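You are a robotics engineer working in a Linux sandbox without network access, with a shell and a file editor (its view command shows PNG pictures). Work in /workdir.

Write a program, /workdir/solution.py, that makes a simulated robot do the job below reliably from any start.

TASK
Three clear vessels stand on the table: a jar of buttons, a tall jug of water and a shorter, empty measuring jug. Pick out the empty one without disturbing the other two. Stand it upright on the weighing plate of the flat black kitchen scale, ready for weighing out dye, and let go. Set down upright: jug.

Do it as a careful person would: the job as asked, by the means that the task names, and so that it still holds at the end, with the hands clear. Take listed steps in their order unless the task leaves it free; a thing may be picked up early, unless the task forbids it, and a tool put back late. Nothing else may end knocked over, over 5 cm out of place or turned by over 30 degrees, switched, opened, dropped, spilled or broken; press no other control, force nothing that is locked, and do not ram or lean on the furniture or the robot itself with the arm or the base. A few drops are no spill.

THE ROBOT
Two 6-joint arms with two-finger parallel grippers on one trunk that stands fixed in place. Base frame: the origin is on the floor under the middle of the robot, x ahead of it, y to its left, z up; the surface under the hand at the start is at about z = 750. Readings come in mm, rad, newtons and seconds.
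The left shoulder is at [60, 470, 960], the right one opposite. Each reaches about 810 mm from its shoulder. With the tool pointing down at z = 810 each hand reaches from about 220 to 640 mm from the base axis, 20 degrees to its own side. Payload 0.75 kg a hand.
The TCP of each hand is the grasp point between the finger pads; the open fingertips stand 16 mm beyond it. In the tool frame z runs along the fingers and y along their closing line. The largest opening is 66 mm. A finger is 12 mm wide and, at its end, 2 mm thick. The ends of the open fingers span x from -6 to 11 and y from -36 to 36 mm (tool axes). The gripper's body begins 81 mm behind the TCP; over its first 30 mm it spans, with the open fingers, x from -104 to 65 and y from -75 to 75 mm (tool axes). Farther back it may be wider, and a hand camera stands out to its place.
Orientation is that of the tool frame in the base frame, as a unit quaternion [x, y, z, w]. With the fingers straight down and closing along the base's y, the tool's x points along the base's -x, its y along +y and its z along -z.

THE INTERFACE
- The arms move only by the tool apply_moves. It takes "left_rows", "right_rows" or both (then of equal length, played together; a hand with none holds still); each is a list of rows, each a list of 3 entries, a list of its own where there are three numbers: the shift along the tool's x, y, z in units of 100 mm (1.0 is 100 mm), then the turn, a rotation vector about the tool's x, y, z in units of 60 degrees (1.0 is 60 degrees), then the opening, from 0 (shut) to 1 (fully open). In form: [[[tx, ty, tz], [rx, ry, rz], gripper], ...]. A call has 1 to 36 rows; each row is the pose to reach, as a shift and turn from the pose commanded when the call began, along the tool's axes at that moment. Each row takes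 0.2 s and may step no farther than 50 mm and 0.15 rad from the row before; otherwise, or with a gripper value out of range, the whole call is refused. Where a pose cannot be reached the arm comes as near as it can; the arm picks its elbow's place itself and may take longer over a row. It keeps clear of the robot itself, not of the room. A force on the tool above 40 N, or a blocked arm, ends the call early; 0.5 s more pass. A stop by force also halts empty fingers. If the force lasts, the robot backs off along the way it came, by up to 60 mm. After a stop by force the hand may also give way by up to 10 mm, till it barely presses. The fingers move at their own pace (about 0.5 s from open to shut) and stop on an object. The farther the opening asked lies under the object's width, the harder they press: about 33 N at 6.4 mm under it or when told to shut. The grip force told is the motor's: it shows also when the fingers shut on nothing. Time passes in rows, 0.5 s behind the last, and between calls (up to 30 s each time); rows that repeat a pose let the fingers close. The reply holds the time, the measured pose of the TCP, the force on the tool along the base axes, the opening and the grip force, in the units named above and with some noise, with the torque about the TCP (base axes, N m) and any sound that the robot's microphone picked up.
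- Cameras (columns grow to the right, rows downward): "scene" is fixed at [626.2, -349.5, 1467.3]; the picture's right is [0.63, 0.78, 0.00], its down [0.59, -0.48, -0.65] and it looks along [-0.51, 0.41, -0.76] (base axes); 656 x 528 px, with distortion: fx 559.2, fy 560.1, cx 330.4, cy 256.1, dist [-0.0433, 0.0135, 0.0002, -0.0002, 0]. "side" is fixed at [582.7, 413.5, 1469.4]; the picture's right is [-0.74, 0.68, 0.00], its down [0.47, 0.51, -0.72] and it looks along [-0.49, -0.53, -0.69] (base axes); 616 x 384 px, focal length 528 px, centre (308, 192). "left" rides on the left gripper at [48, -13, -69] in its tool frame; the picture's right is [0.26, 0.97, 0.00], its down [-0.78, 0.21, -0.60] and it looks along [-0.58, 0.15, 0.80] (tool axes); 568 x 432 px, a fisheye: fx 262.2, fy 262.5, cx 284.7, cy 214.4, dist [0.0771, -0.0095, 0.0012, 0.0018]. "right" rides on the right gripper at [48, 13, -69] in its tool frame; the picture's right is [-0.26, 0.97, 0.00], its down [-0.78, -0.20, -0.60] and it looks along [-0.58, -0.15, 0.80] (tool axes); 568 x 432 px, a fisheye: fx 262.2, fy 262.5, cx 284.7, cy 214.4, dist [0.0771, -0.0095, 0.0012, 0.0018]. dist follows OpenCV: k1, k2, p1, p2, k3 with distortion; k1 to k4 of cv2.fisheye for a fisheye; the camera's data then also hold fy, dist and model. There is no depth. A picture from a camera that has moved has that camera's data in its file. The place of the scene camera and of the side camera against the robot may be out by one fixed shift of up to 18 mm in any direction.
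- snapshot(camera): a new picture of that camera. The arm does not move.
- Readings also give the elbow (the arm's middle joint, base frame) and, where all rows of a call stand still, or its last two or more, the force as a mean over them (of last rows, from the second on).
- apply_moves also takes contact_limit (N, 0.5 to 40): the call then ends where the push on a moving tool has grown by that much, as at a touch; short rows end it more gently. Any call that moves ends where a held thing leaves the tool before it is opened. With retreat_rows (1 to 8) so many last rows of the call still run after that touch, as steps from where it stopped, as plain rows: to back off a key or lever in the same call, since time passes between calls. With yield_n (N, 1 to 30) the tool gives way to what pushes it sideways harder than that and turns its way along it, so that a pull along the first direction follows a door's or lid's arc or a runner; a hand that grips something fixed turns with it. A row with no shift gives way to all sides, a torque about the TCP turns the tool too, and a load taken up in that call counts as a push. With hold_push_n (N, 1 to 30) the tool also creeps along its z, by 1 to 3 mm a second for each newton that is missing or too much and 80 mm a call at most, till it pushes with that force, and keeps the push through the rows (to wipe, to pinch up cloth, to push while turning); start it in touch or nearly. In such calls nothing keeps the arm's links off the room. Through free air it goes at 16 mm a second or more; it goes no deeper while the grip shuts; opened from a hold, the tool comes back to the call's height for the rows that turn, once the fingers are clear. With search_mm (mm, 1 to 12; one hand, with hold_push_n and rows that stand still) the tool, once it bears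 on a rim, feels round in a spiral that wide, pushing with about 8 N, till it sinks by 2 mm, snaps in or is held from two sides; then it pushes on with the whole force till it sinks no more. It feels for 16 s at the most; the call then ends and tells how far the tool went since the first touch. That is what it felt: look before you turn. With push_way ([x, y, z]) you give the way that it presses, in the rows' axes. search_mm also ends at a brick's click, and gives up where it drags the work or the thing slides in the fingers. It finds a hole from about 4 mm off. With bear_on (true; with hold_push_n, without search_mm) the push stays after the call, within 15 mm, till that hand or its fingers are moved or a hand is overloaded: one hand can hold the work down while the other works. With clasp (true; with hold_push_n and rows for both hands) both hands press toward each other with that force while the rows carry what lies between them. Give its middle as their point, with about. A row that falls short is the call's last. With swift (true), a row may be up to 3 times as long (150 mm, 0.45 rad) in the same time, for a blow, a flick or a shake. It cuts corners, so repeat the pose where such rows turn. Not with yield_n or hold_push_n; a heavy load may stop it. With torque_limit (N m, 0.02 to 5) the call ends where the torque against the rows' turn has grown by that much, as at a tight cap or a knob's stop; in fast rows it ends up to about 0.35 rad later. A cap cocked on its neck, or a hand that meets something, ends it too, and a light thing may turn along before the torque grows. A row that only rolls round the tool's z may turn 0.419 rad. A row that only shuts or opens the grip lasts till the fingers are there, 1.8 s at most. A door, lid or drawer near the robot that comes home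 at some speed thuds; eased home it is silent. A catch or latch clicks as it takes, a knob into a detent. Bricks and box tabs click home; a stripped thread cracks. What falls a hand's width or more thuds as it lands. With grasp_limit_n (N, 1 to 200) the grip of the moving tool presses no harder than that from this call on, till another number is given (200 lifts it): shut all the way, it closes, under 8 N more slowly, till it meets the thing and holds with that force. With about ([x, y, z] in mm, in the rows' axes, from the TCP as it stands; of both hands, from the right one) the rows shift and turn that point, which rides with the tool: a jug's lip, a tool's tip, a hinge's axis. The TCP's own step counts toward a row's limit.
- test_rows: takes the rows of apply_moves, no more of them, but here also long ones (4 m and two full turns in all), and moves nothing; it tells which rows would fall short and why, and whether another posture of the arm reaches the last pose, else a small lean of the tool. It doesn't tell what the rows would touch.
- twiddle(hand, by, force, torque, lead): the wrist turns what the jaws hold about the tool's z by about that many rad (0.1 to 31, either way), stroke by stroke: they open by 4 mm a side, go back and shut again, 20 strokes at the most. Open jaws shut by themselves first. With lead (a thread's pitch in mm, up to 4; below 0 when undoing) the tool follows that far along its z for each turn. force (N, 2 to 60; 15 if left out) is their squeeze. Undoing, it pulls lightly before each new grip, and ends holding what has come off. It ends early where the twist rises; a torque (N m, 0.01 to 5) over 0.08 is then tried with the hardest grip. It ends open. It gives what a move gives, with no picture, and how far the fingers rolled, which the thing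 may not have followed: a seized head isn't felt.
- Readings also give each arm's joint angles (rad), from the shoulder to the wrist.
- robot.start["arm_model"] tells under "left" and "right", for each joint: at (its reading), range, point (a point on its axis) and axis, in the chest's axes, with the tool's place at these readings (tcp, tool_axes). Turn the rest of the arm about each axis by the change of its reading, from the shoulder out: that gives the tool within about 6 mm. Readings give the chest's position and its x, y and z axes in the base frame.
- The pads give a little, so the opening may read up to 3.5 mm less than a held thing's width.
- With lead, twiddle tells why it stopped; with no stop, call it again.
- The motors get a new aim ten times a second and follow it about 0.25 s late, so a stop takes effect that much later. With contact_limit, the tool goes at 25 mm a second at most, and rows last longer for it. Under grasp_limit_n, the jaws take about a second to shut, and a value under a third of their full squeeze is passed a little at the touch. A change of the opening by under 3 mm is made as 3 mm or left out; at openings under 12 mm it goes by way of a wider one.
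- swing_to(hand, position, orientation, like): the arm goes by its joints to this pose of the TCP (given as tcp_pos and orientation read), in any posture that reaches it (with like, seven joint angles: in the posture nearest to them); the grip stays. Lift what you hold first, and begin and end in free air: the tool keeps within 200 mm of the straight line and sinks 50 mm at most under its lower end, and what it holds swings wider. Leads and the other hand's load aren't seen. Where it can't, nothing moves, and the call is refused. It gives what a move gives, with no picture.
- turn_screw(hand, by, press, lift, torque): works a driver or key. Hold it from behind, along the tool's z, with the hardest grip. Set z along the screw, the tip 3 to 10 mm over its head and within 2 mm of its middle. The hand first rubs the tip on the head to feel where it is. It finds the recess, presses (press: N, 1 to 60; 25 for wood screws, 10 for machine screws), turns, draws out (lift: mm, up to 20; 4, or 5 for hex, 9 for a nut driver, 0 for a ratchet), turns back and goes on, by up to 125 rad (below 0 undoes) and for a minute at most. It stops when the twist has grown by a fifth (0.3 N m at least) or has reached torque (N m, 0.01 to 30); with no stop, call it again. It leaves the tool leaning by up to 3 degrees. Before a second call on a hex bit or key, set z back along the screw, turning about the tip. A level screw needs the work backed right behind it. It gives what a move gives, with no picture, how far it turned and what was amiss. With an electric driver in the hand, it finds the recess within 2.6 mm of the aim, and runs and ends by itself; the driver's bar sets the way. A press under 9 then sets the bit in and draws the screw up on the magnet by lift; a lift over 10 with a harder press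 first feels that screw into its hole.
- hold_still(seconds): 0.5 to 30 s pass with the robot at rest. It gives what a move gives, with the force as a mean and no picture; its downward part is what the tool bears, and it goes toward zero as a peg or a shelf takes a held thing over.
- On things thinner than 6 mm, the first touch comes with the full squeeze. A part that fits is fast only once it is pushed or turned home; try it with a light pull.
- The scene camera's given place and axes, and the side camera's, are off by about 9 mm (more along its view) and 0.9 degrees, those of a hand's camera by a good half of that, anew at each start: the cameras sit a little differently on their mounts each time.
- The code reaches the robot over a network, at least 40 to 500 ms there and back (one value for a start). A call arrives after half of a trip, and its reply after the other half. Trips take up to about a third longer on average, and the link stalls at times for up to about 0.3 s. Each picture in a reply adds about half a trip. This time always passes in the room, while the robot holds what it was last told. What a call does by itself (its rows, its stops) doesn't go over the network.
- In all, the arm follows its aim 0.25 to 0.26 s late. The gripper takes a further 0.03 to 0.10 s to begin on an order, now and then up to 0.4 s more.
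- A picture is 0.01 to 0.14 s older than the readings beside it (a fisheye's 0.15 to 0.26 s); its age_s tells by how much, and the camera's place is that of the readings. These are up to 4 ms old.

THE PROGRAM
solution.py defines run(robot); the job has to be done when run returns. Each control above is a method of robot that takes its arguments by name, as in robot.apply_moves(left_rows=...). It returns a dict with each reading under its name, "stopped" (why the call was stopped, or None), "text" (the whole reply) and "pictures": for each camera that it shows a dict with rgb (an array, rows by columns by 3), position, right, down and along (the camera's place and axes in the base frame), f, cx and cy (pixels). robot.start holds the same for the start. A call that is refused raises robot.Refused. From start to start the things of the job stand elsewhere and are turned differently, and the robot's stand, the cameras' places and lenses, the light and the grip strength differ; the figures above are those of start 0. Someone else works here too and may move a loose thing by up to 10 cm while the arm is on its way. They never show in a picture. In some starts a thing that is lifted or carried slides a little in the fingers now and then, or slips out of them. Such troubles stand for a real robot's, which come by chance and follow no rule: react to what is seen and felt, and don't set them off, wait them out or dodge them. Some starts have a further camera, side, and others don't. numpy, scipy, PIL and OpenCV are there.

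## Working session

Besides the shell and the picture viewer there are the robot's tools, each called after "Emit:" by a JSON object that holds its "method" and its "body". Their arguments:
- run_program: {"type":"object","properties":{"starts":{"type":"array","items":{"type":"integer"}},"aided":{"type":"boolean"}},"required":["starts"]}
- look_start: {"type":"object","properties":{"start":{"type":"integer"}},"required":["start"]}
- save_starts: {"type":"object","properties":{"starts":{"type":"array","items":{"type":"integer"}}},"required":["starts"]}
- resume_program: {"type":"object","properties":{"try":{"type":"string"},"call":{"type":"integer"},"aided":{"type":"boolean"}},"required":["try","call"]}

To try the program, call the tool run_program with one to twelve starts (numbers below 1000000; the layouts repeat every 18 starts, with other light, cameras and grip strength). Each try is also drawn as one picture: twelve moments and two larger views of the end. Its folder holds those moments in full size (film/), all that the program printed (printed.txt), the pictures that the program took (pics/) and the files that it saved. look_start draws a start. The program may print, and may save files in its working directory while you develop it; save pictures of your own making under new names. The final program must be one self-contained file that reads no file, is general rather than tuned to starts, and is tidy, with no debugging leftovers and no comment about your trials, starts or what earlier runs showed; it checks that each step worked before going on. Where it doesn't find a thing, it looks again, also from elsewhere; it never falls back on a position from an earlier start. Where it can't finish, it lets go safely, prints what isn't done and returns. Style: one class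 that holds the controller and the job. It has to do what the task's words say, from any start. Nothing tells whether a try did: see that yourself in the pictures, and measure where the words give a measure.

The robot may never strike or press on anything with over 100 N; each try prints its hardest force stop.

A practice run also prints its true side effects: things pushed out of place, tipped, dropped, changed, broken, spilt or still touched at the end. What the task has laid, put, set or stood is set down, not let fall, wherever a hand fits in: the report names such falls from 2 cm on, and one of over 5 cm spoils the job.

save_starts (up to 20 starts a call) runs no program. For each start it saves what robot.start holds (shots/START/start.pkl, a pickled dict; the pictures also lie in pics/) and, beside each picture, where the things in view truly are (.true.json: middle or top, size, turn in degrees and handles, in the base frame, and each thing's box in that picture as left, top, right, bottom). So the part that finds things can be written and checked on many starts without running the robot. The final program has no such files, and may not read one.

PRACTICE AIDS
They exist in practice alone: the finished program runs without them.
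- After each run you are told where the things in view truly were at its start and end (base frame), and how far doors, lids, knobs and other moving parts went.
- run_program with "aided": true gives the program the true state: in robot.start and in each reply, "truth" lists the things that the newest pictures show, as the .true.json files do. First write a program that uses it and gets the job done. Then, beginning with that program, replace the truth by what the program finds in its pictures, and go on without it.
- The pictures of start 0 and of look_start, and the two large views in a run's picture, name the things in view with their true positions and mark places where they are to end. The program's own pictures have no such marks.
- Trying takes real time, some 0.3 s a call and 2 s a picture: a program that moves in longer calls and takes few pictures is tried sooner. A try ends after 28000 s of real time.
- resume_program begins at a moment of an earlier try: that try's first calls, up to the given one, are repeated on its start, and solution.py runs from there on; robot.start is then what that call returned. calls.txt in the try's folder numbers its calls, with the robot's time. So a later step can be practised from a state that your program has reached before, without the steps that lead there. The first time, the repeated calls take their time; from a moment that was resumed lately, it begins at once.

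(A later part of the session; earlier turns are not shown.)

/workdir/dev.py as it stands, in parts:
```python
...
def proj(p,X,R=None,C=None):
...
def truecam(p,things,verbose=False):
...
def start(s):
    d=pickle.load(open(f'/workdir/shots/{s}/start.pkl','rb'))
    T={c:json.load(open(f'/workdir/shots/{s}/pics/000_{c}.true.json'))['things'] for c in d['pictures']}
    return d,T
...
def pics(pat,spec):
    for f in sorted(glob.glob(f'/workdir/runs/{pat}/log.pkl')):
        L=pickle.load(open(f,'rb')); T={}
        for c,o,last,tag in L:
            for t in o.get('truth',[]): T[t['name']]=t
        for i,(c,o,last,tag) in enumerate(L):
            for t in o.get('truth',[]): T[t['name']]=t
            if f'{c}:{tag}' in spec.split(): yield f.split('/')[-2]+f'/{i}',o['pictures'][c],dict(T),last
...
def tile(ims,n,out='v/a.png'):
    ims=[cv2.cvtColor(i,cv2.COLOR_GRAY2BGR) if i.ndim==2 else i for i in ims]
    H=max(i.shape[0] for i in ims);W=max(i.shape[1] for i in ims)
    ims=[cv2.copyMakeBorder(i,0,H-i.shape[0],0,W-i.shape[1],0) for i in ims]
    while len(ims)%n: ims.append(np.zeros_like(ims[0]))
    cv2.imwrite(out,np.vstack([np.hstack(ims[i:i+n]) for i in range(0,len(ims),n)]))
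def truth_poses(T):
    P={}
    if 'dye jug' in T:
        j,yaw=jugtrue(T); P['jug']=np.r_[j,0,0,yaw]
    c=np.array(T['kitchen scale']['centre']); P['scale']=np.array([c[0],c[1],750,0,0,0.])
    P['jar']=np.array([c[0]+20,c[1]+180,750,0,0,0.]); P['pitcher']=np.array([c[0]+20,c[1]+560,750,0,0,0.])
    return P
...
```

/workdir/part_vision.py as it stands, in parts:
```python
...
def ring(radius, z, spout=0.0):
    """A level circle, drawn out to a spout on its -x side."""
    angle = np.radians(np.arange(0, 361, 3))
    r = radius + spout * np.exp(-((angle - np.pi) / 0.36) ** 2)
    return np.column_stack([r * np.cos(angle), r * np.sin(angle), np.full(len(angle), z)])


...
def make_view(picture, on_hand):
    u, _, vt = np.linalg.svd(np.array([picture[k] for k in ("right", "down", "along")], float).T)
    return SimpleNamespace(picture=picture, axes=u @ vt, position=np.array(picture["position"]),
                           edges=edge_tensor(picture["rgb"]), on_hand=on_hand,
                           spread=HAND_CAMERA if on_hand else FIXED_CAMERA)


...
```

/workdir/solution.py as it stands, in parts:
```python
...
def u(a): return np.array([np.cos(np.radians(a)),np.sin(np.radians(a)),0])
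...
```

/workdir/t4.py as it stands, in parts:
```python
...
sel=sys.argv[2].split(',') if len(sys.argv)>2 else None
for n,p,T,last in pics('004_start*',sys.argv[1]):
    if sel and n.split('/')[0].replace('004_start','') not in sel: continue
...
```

View /workdir/v/a.png

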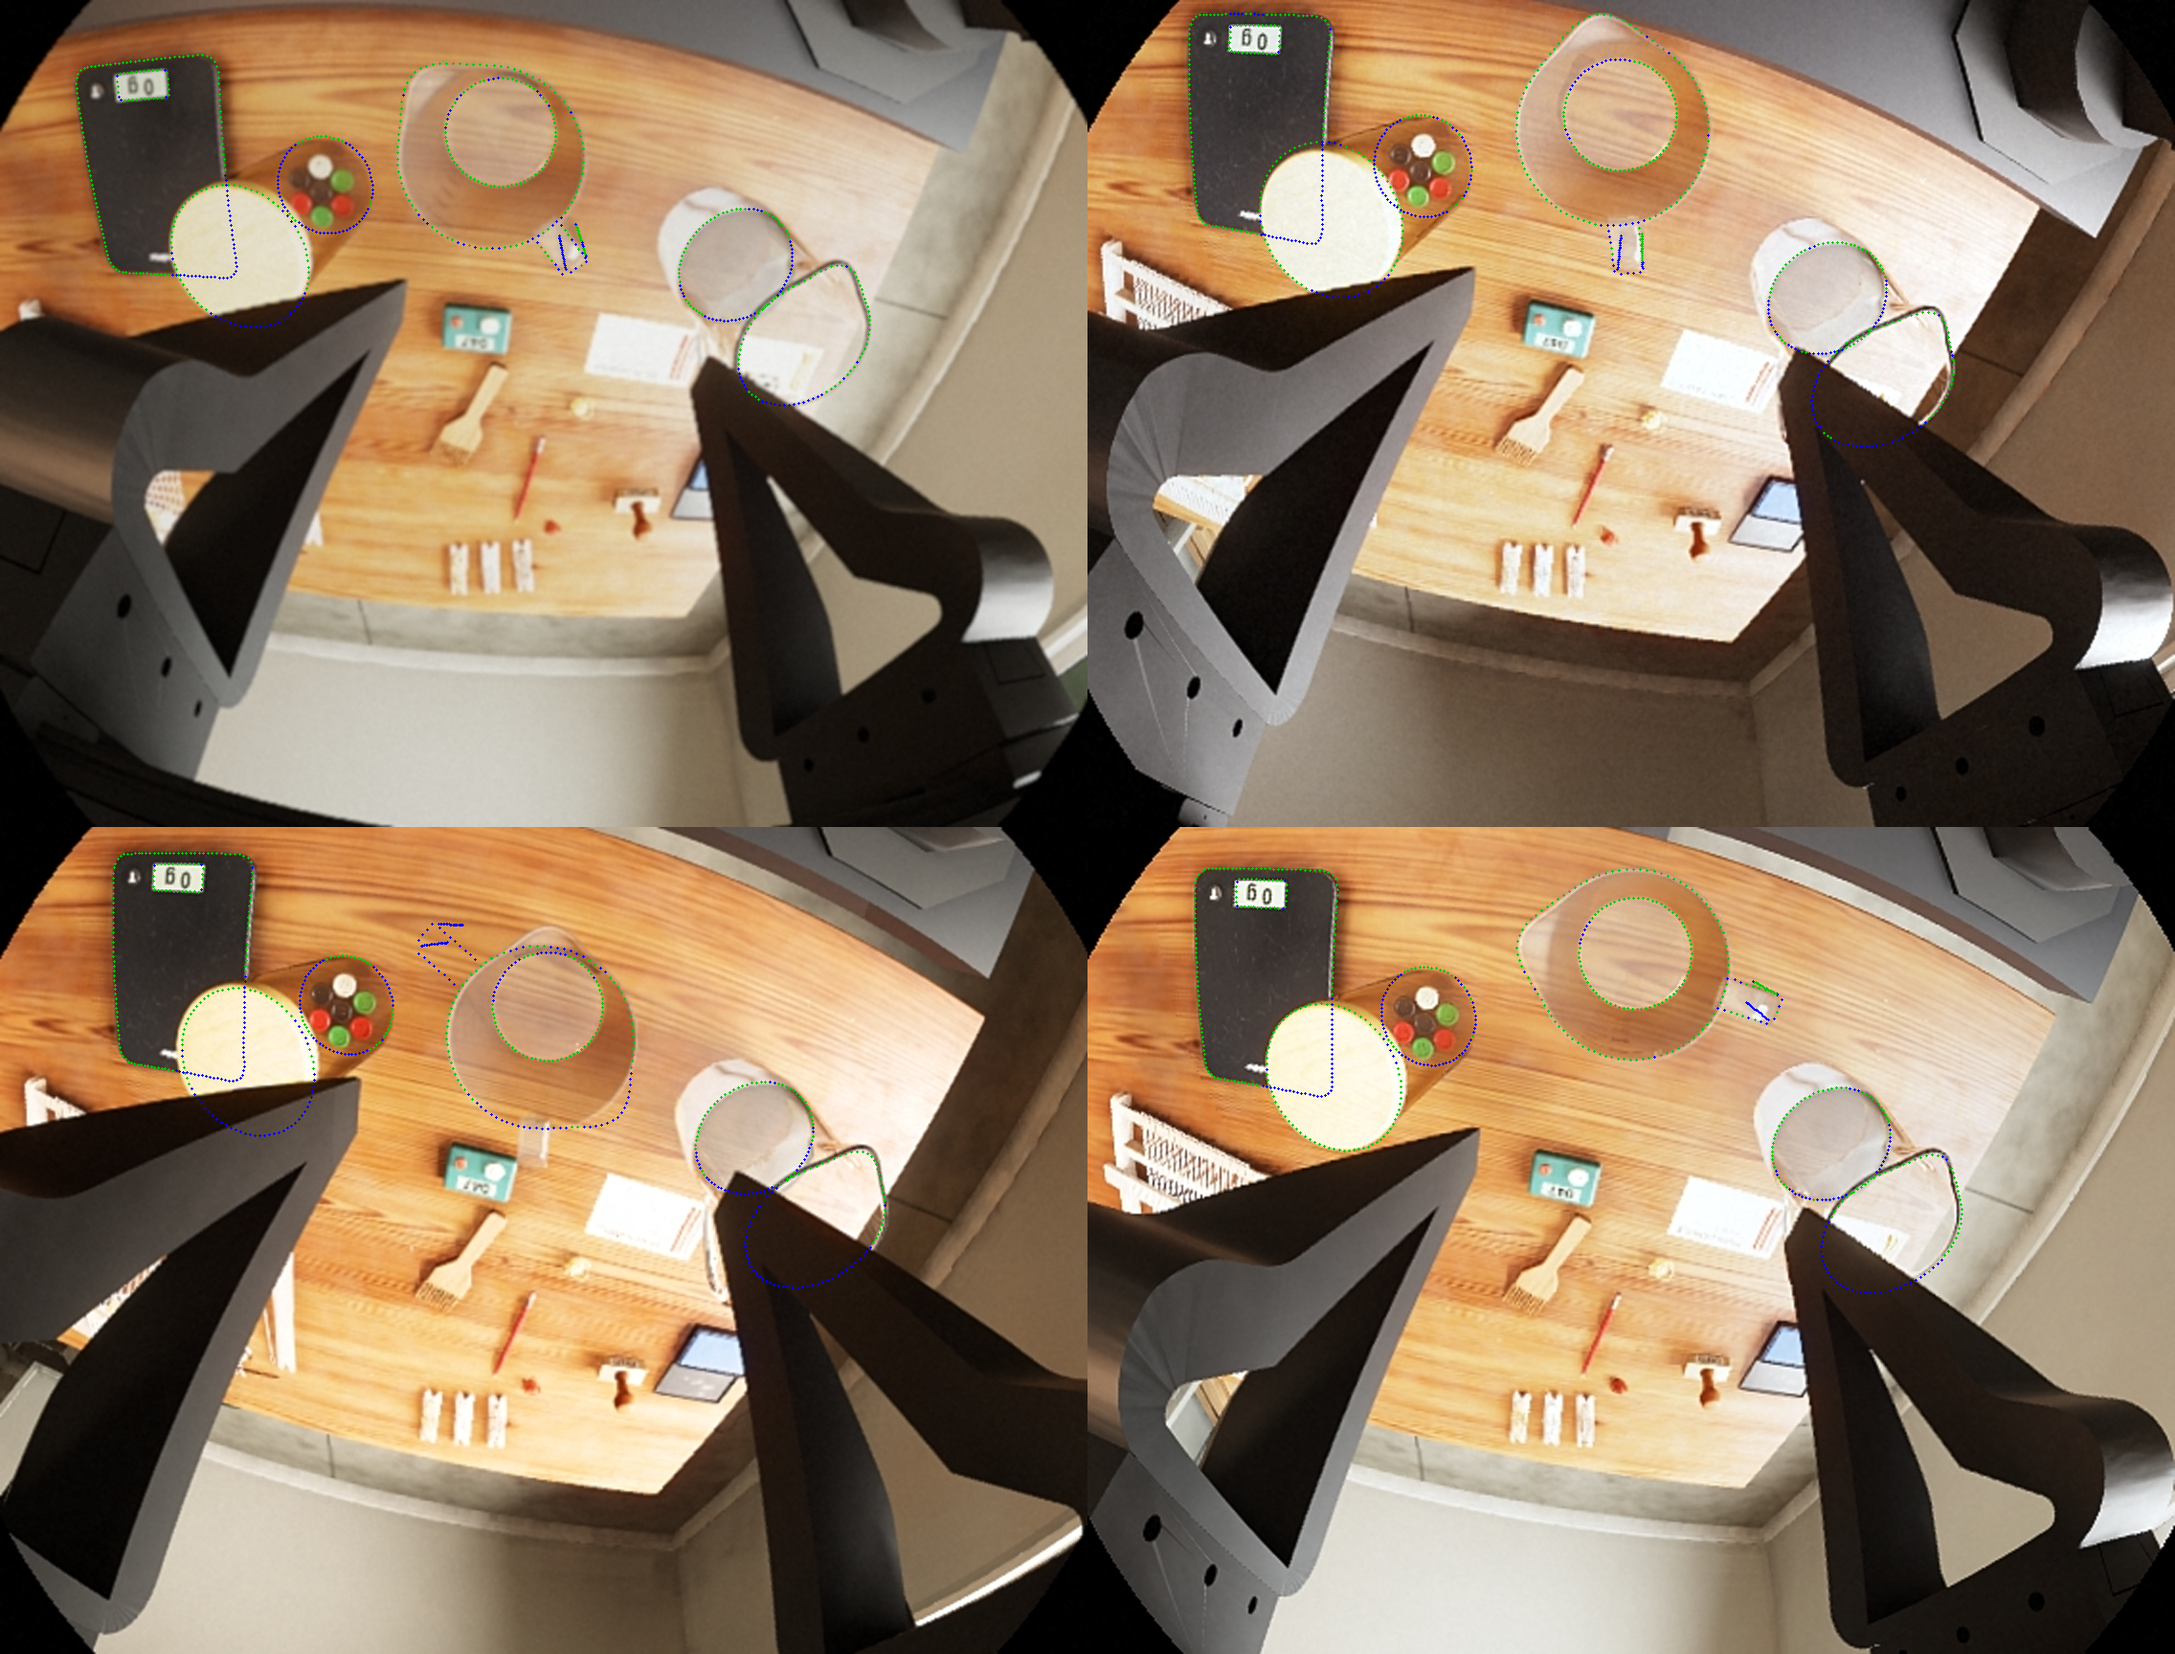

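```bash
cd /workdir && cat > t5.py <<'EOF'
from dev import *
import part_vision as V,time,sys
ims=[]
sel=sys.argv[2].split(',') if len(sys.argv)>2 else None
for n,p,T,last in pics('004_start*',sys.argv[1]):
    if sel and n.split('/')[0].replace('004_start','') not in sel: continue
    v=V.make_view(p,p.get('model')=='fisheye')
    e=v.edges; s=np.hypot(e[...,0],e[...,1])/(e[...,2]+8)
    im=cv2.resize((s*255).astype(np.uint8)[:260],None,fx=1.7,fy=1.7,interpolation=cv2.INTER_CUBIC)
    ims.append(im)
tile(ims,2)
EOF
python3 t5.py left:survey 2,3,5,8,9,11
```

```text
(no output)
```

View /workdir/v/a.png

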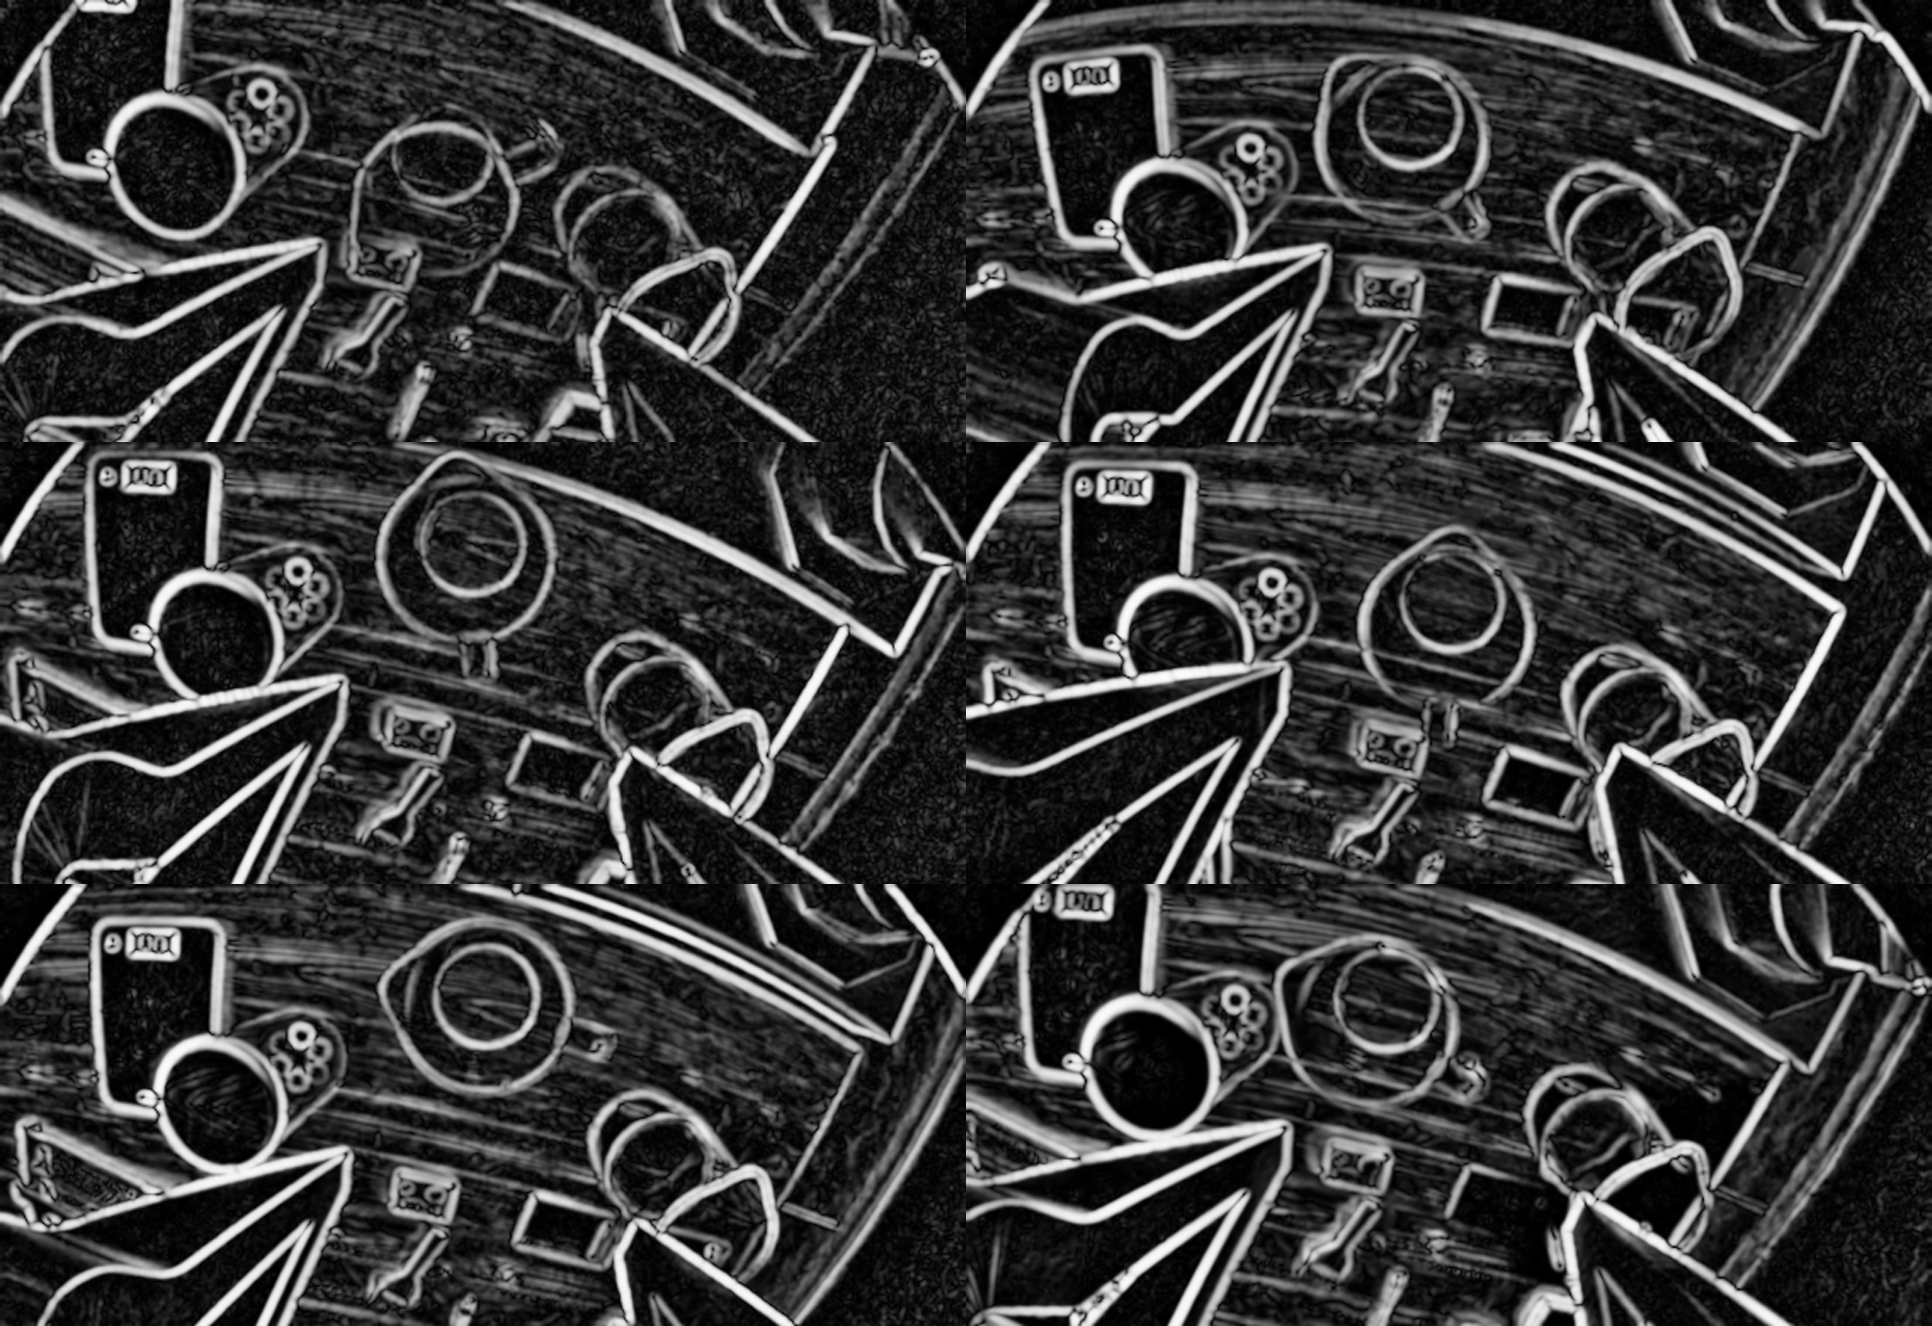

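```bash
cd /workdir && cat > t5.py <<'EOF'
from dev import *
import part_vision as V,time,sys
ims=[]
sel=sys.argv[2].split(',') if len(sys.argv)>2 else None
for spec in sys.argv[1].split():
  done=set()
  for n,p,T,last in pics('004_start*',spec):
    s=n.split('/')[0].replace('004_start','')
    if (sel and s not in sel) or s in done: continue
    done.add(s)
    v=V.make_view(p,p.get('model')=='fisheye')
    e=v.edges; s=np.hypot(e[...,0],e[...,1])/(e[...,2]+8)
    ims+=[p['rgb'][:,:,::-1].copy(),(s*255).astype(np.uint8)]
tile(ims,4)
EOF
python3 t5.py "left:pre left:down left:lift left:over" 3,9
```

```text
(no output)
```

View /workdir/v/a.png

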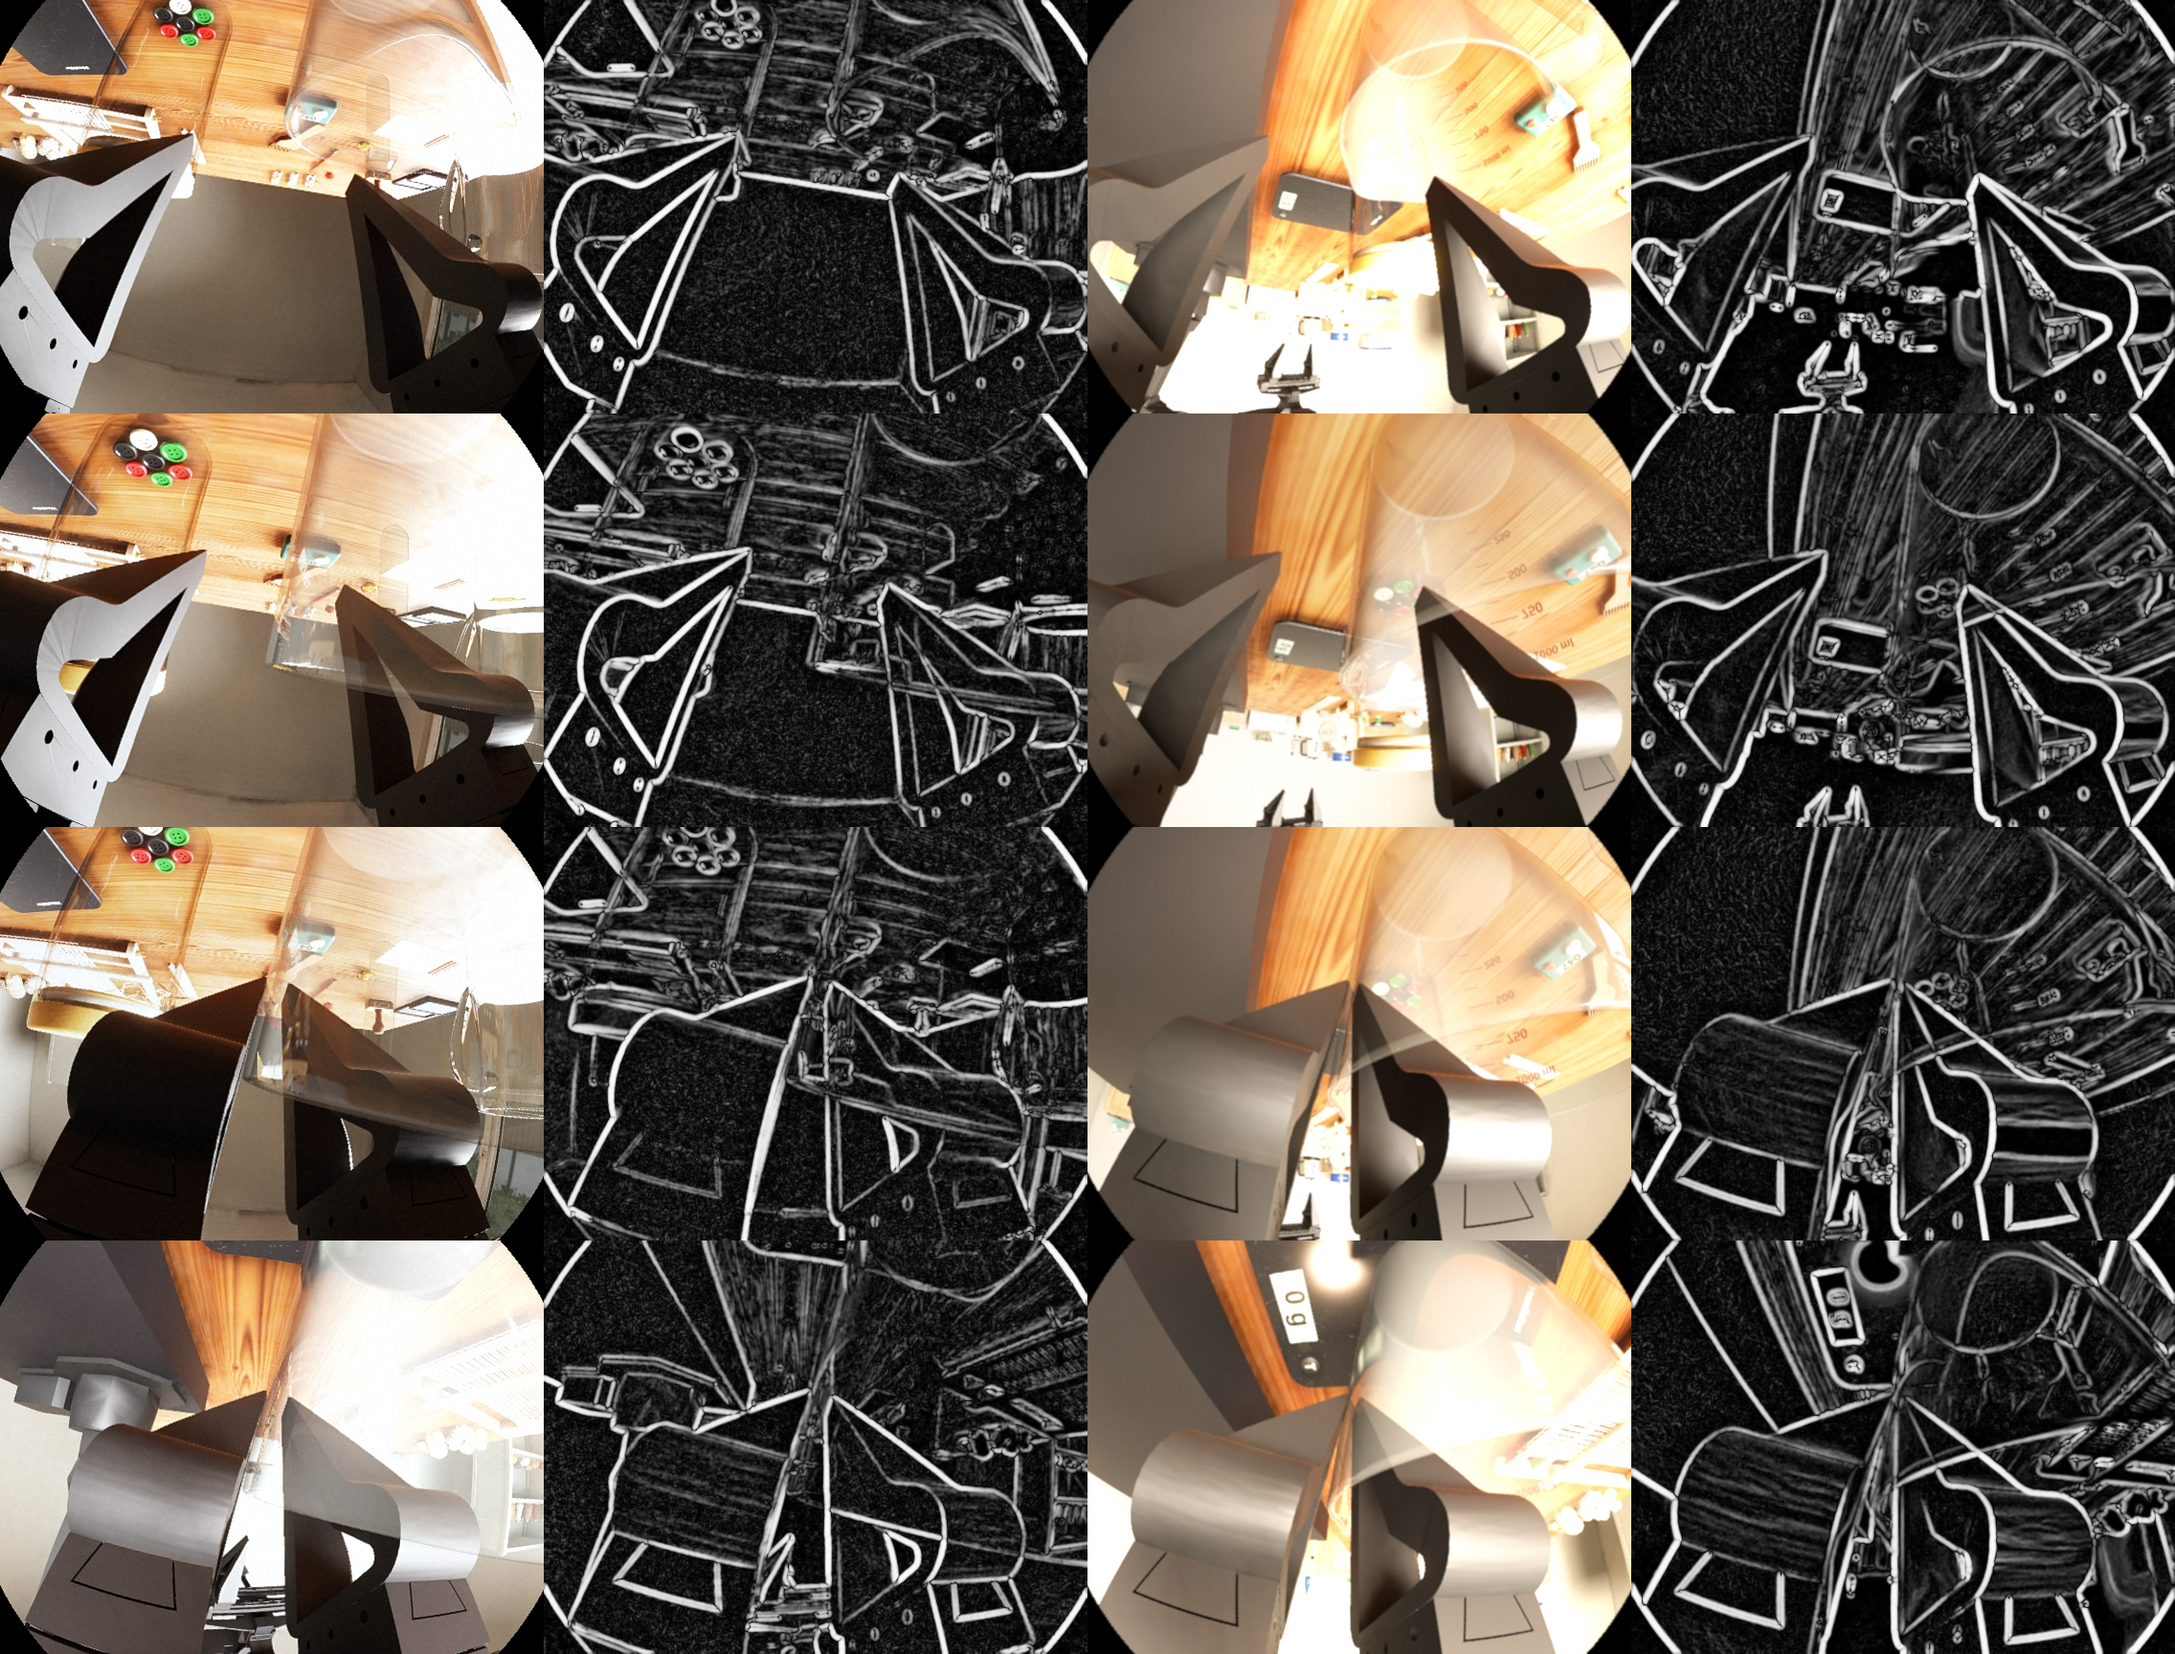

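```bash
cd /workdir && python3 t5.py "scene:survey scene:over right:over" 3,9 && python3 - <<'EOF'
import cv2
a=cv2.imread('/workdir/v/a.png'); cv2.imwrite('/workdir/v/a.png',cv2.resize(a,None,fx=0.8,fy=0.8,interpolation=cv2.INTER_AREA))
EOF
```

```text
(no output)
```

View /workdir/v/a.png

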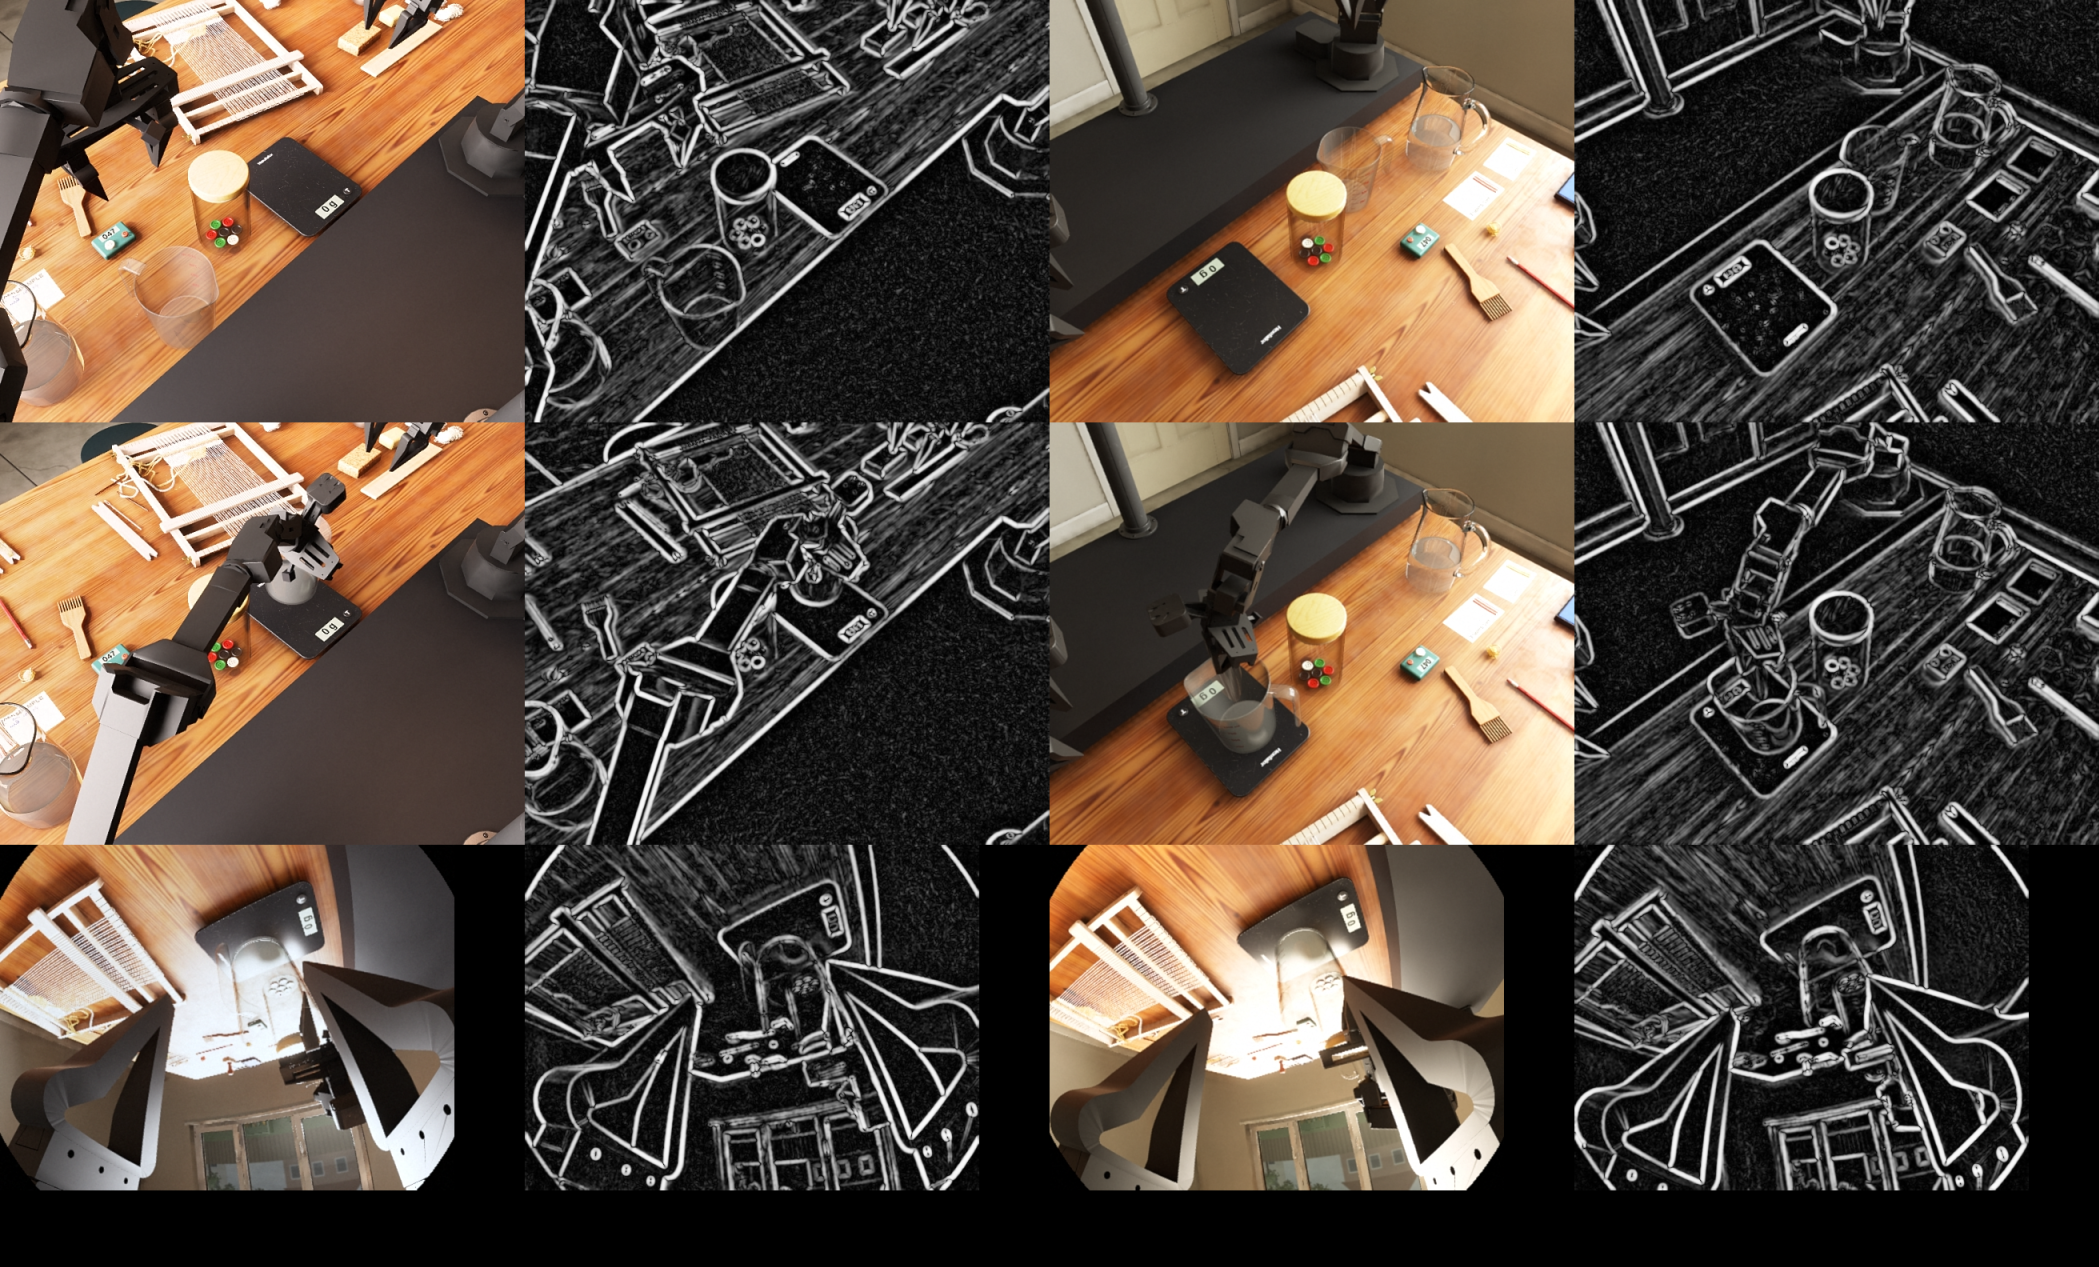

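```bash
cd /workdir && cat > t6.py <<'EOF'
# zoom on the vessels in calibrated views to read off their profiles
from dev import *
import part_vision as V
ims=[]
for s in (1,4,6,9):
    d,T=start(s)
    for cam in ('scene','side'):
        if cam not in d['pictures']: continue
        p=d['pictures'][cam]; R,C,v,rms,n=truecam(p,T[cam])
        TT={t['name']:t for c in T for t in T[c]}; P=truth_poses(TT)
        for name,H in (('jar',180),('pitcher',210),('jug',145)):
            c=P[name][:3]; u=proj(p,c+[0,0,H/2],R,C)
            if not(70<u[0]<p['rgb'].shape[1]-70 and 80<u[1]<p['rgb'].shape[0]-80): continue
            k=2.5
            M=np.array([[k,0,180-k*u[0]],[0,k,220-k*u[1]]])
            im=cv2.warpAffine(p['rgb'][:,:,::-1].copy(),M,(360,440),flags=cv2.INTER_CUBIC)
            if im.mean()<60: continue
            rings={'jar':[(50,180),(50,154),(50,3)],'pitcher':[(50.5,210),(54,80),(60,4)],'jug':[(58.5,145),(50,0)]}[name]
            for r,z in rings:
                for q in proj(p,c+V.ring(r,z)[::4],R,C): cv2.circle(im,tuple(np.rint(M@np.r_[q,1]).astype(int).tolist()),1,(255,0,0),-1)
            ims.append(im)
tile(ims[:12],6)
EOF
python3 t6.py
```

```text
(no output)
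```

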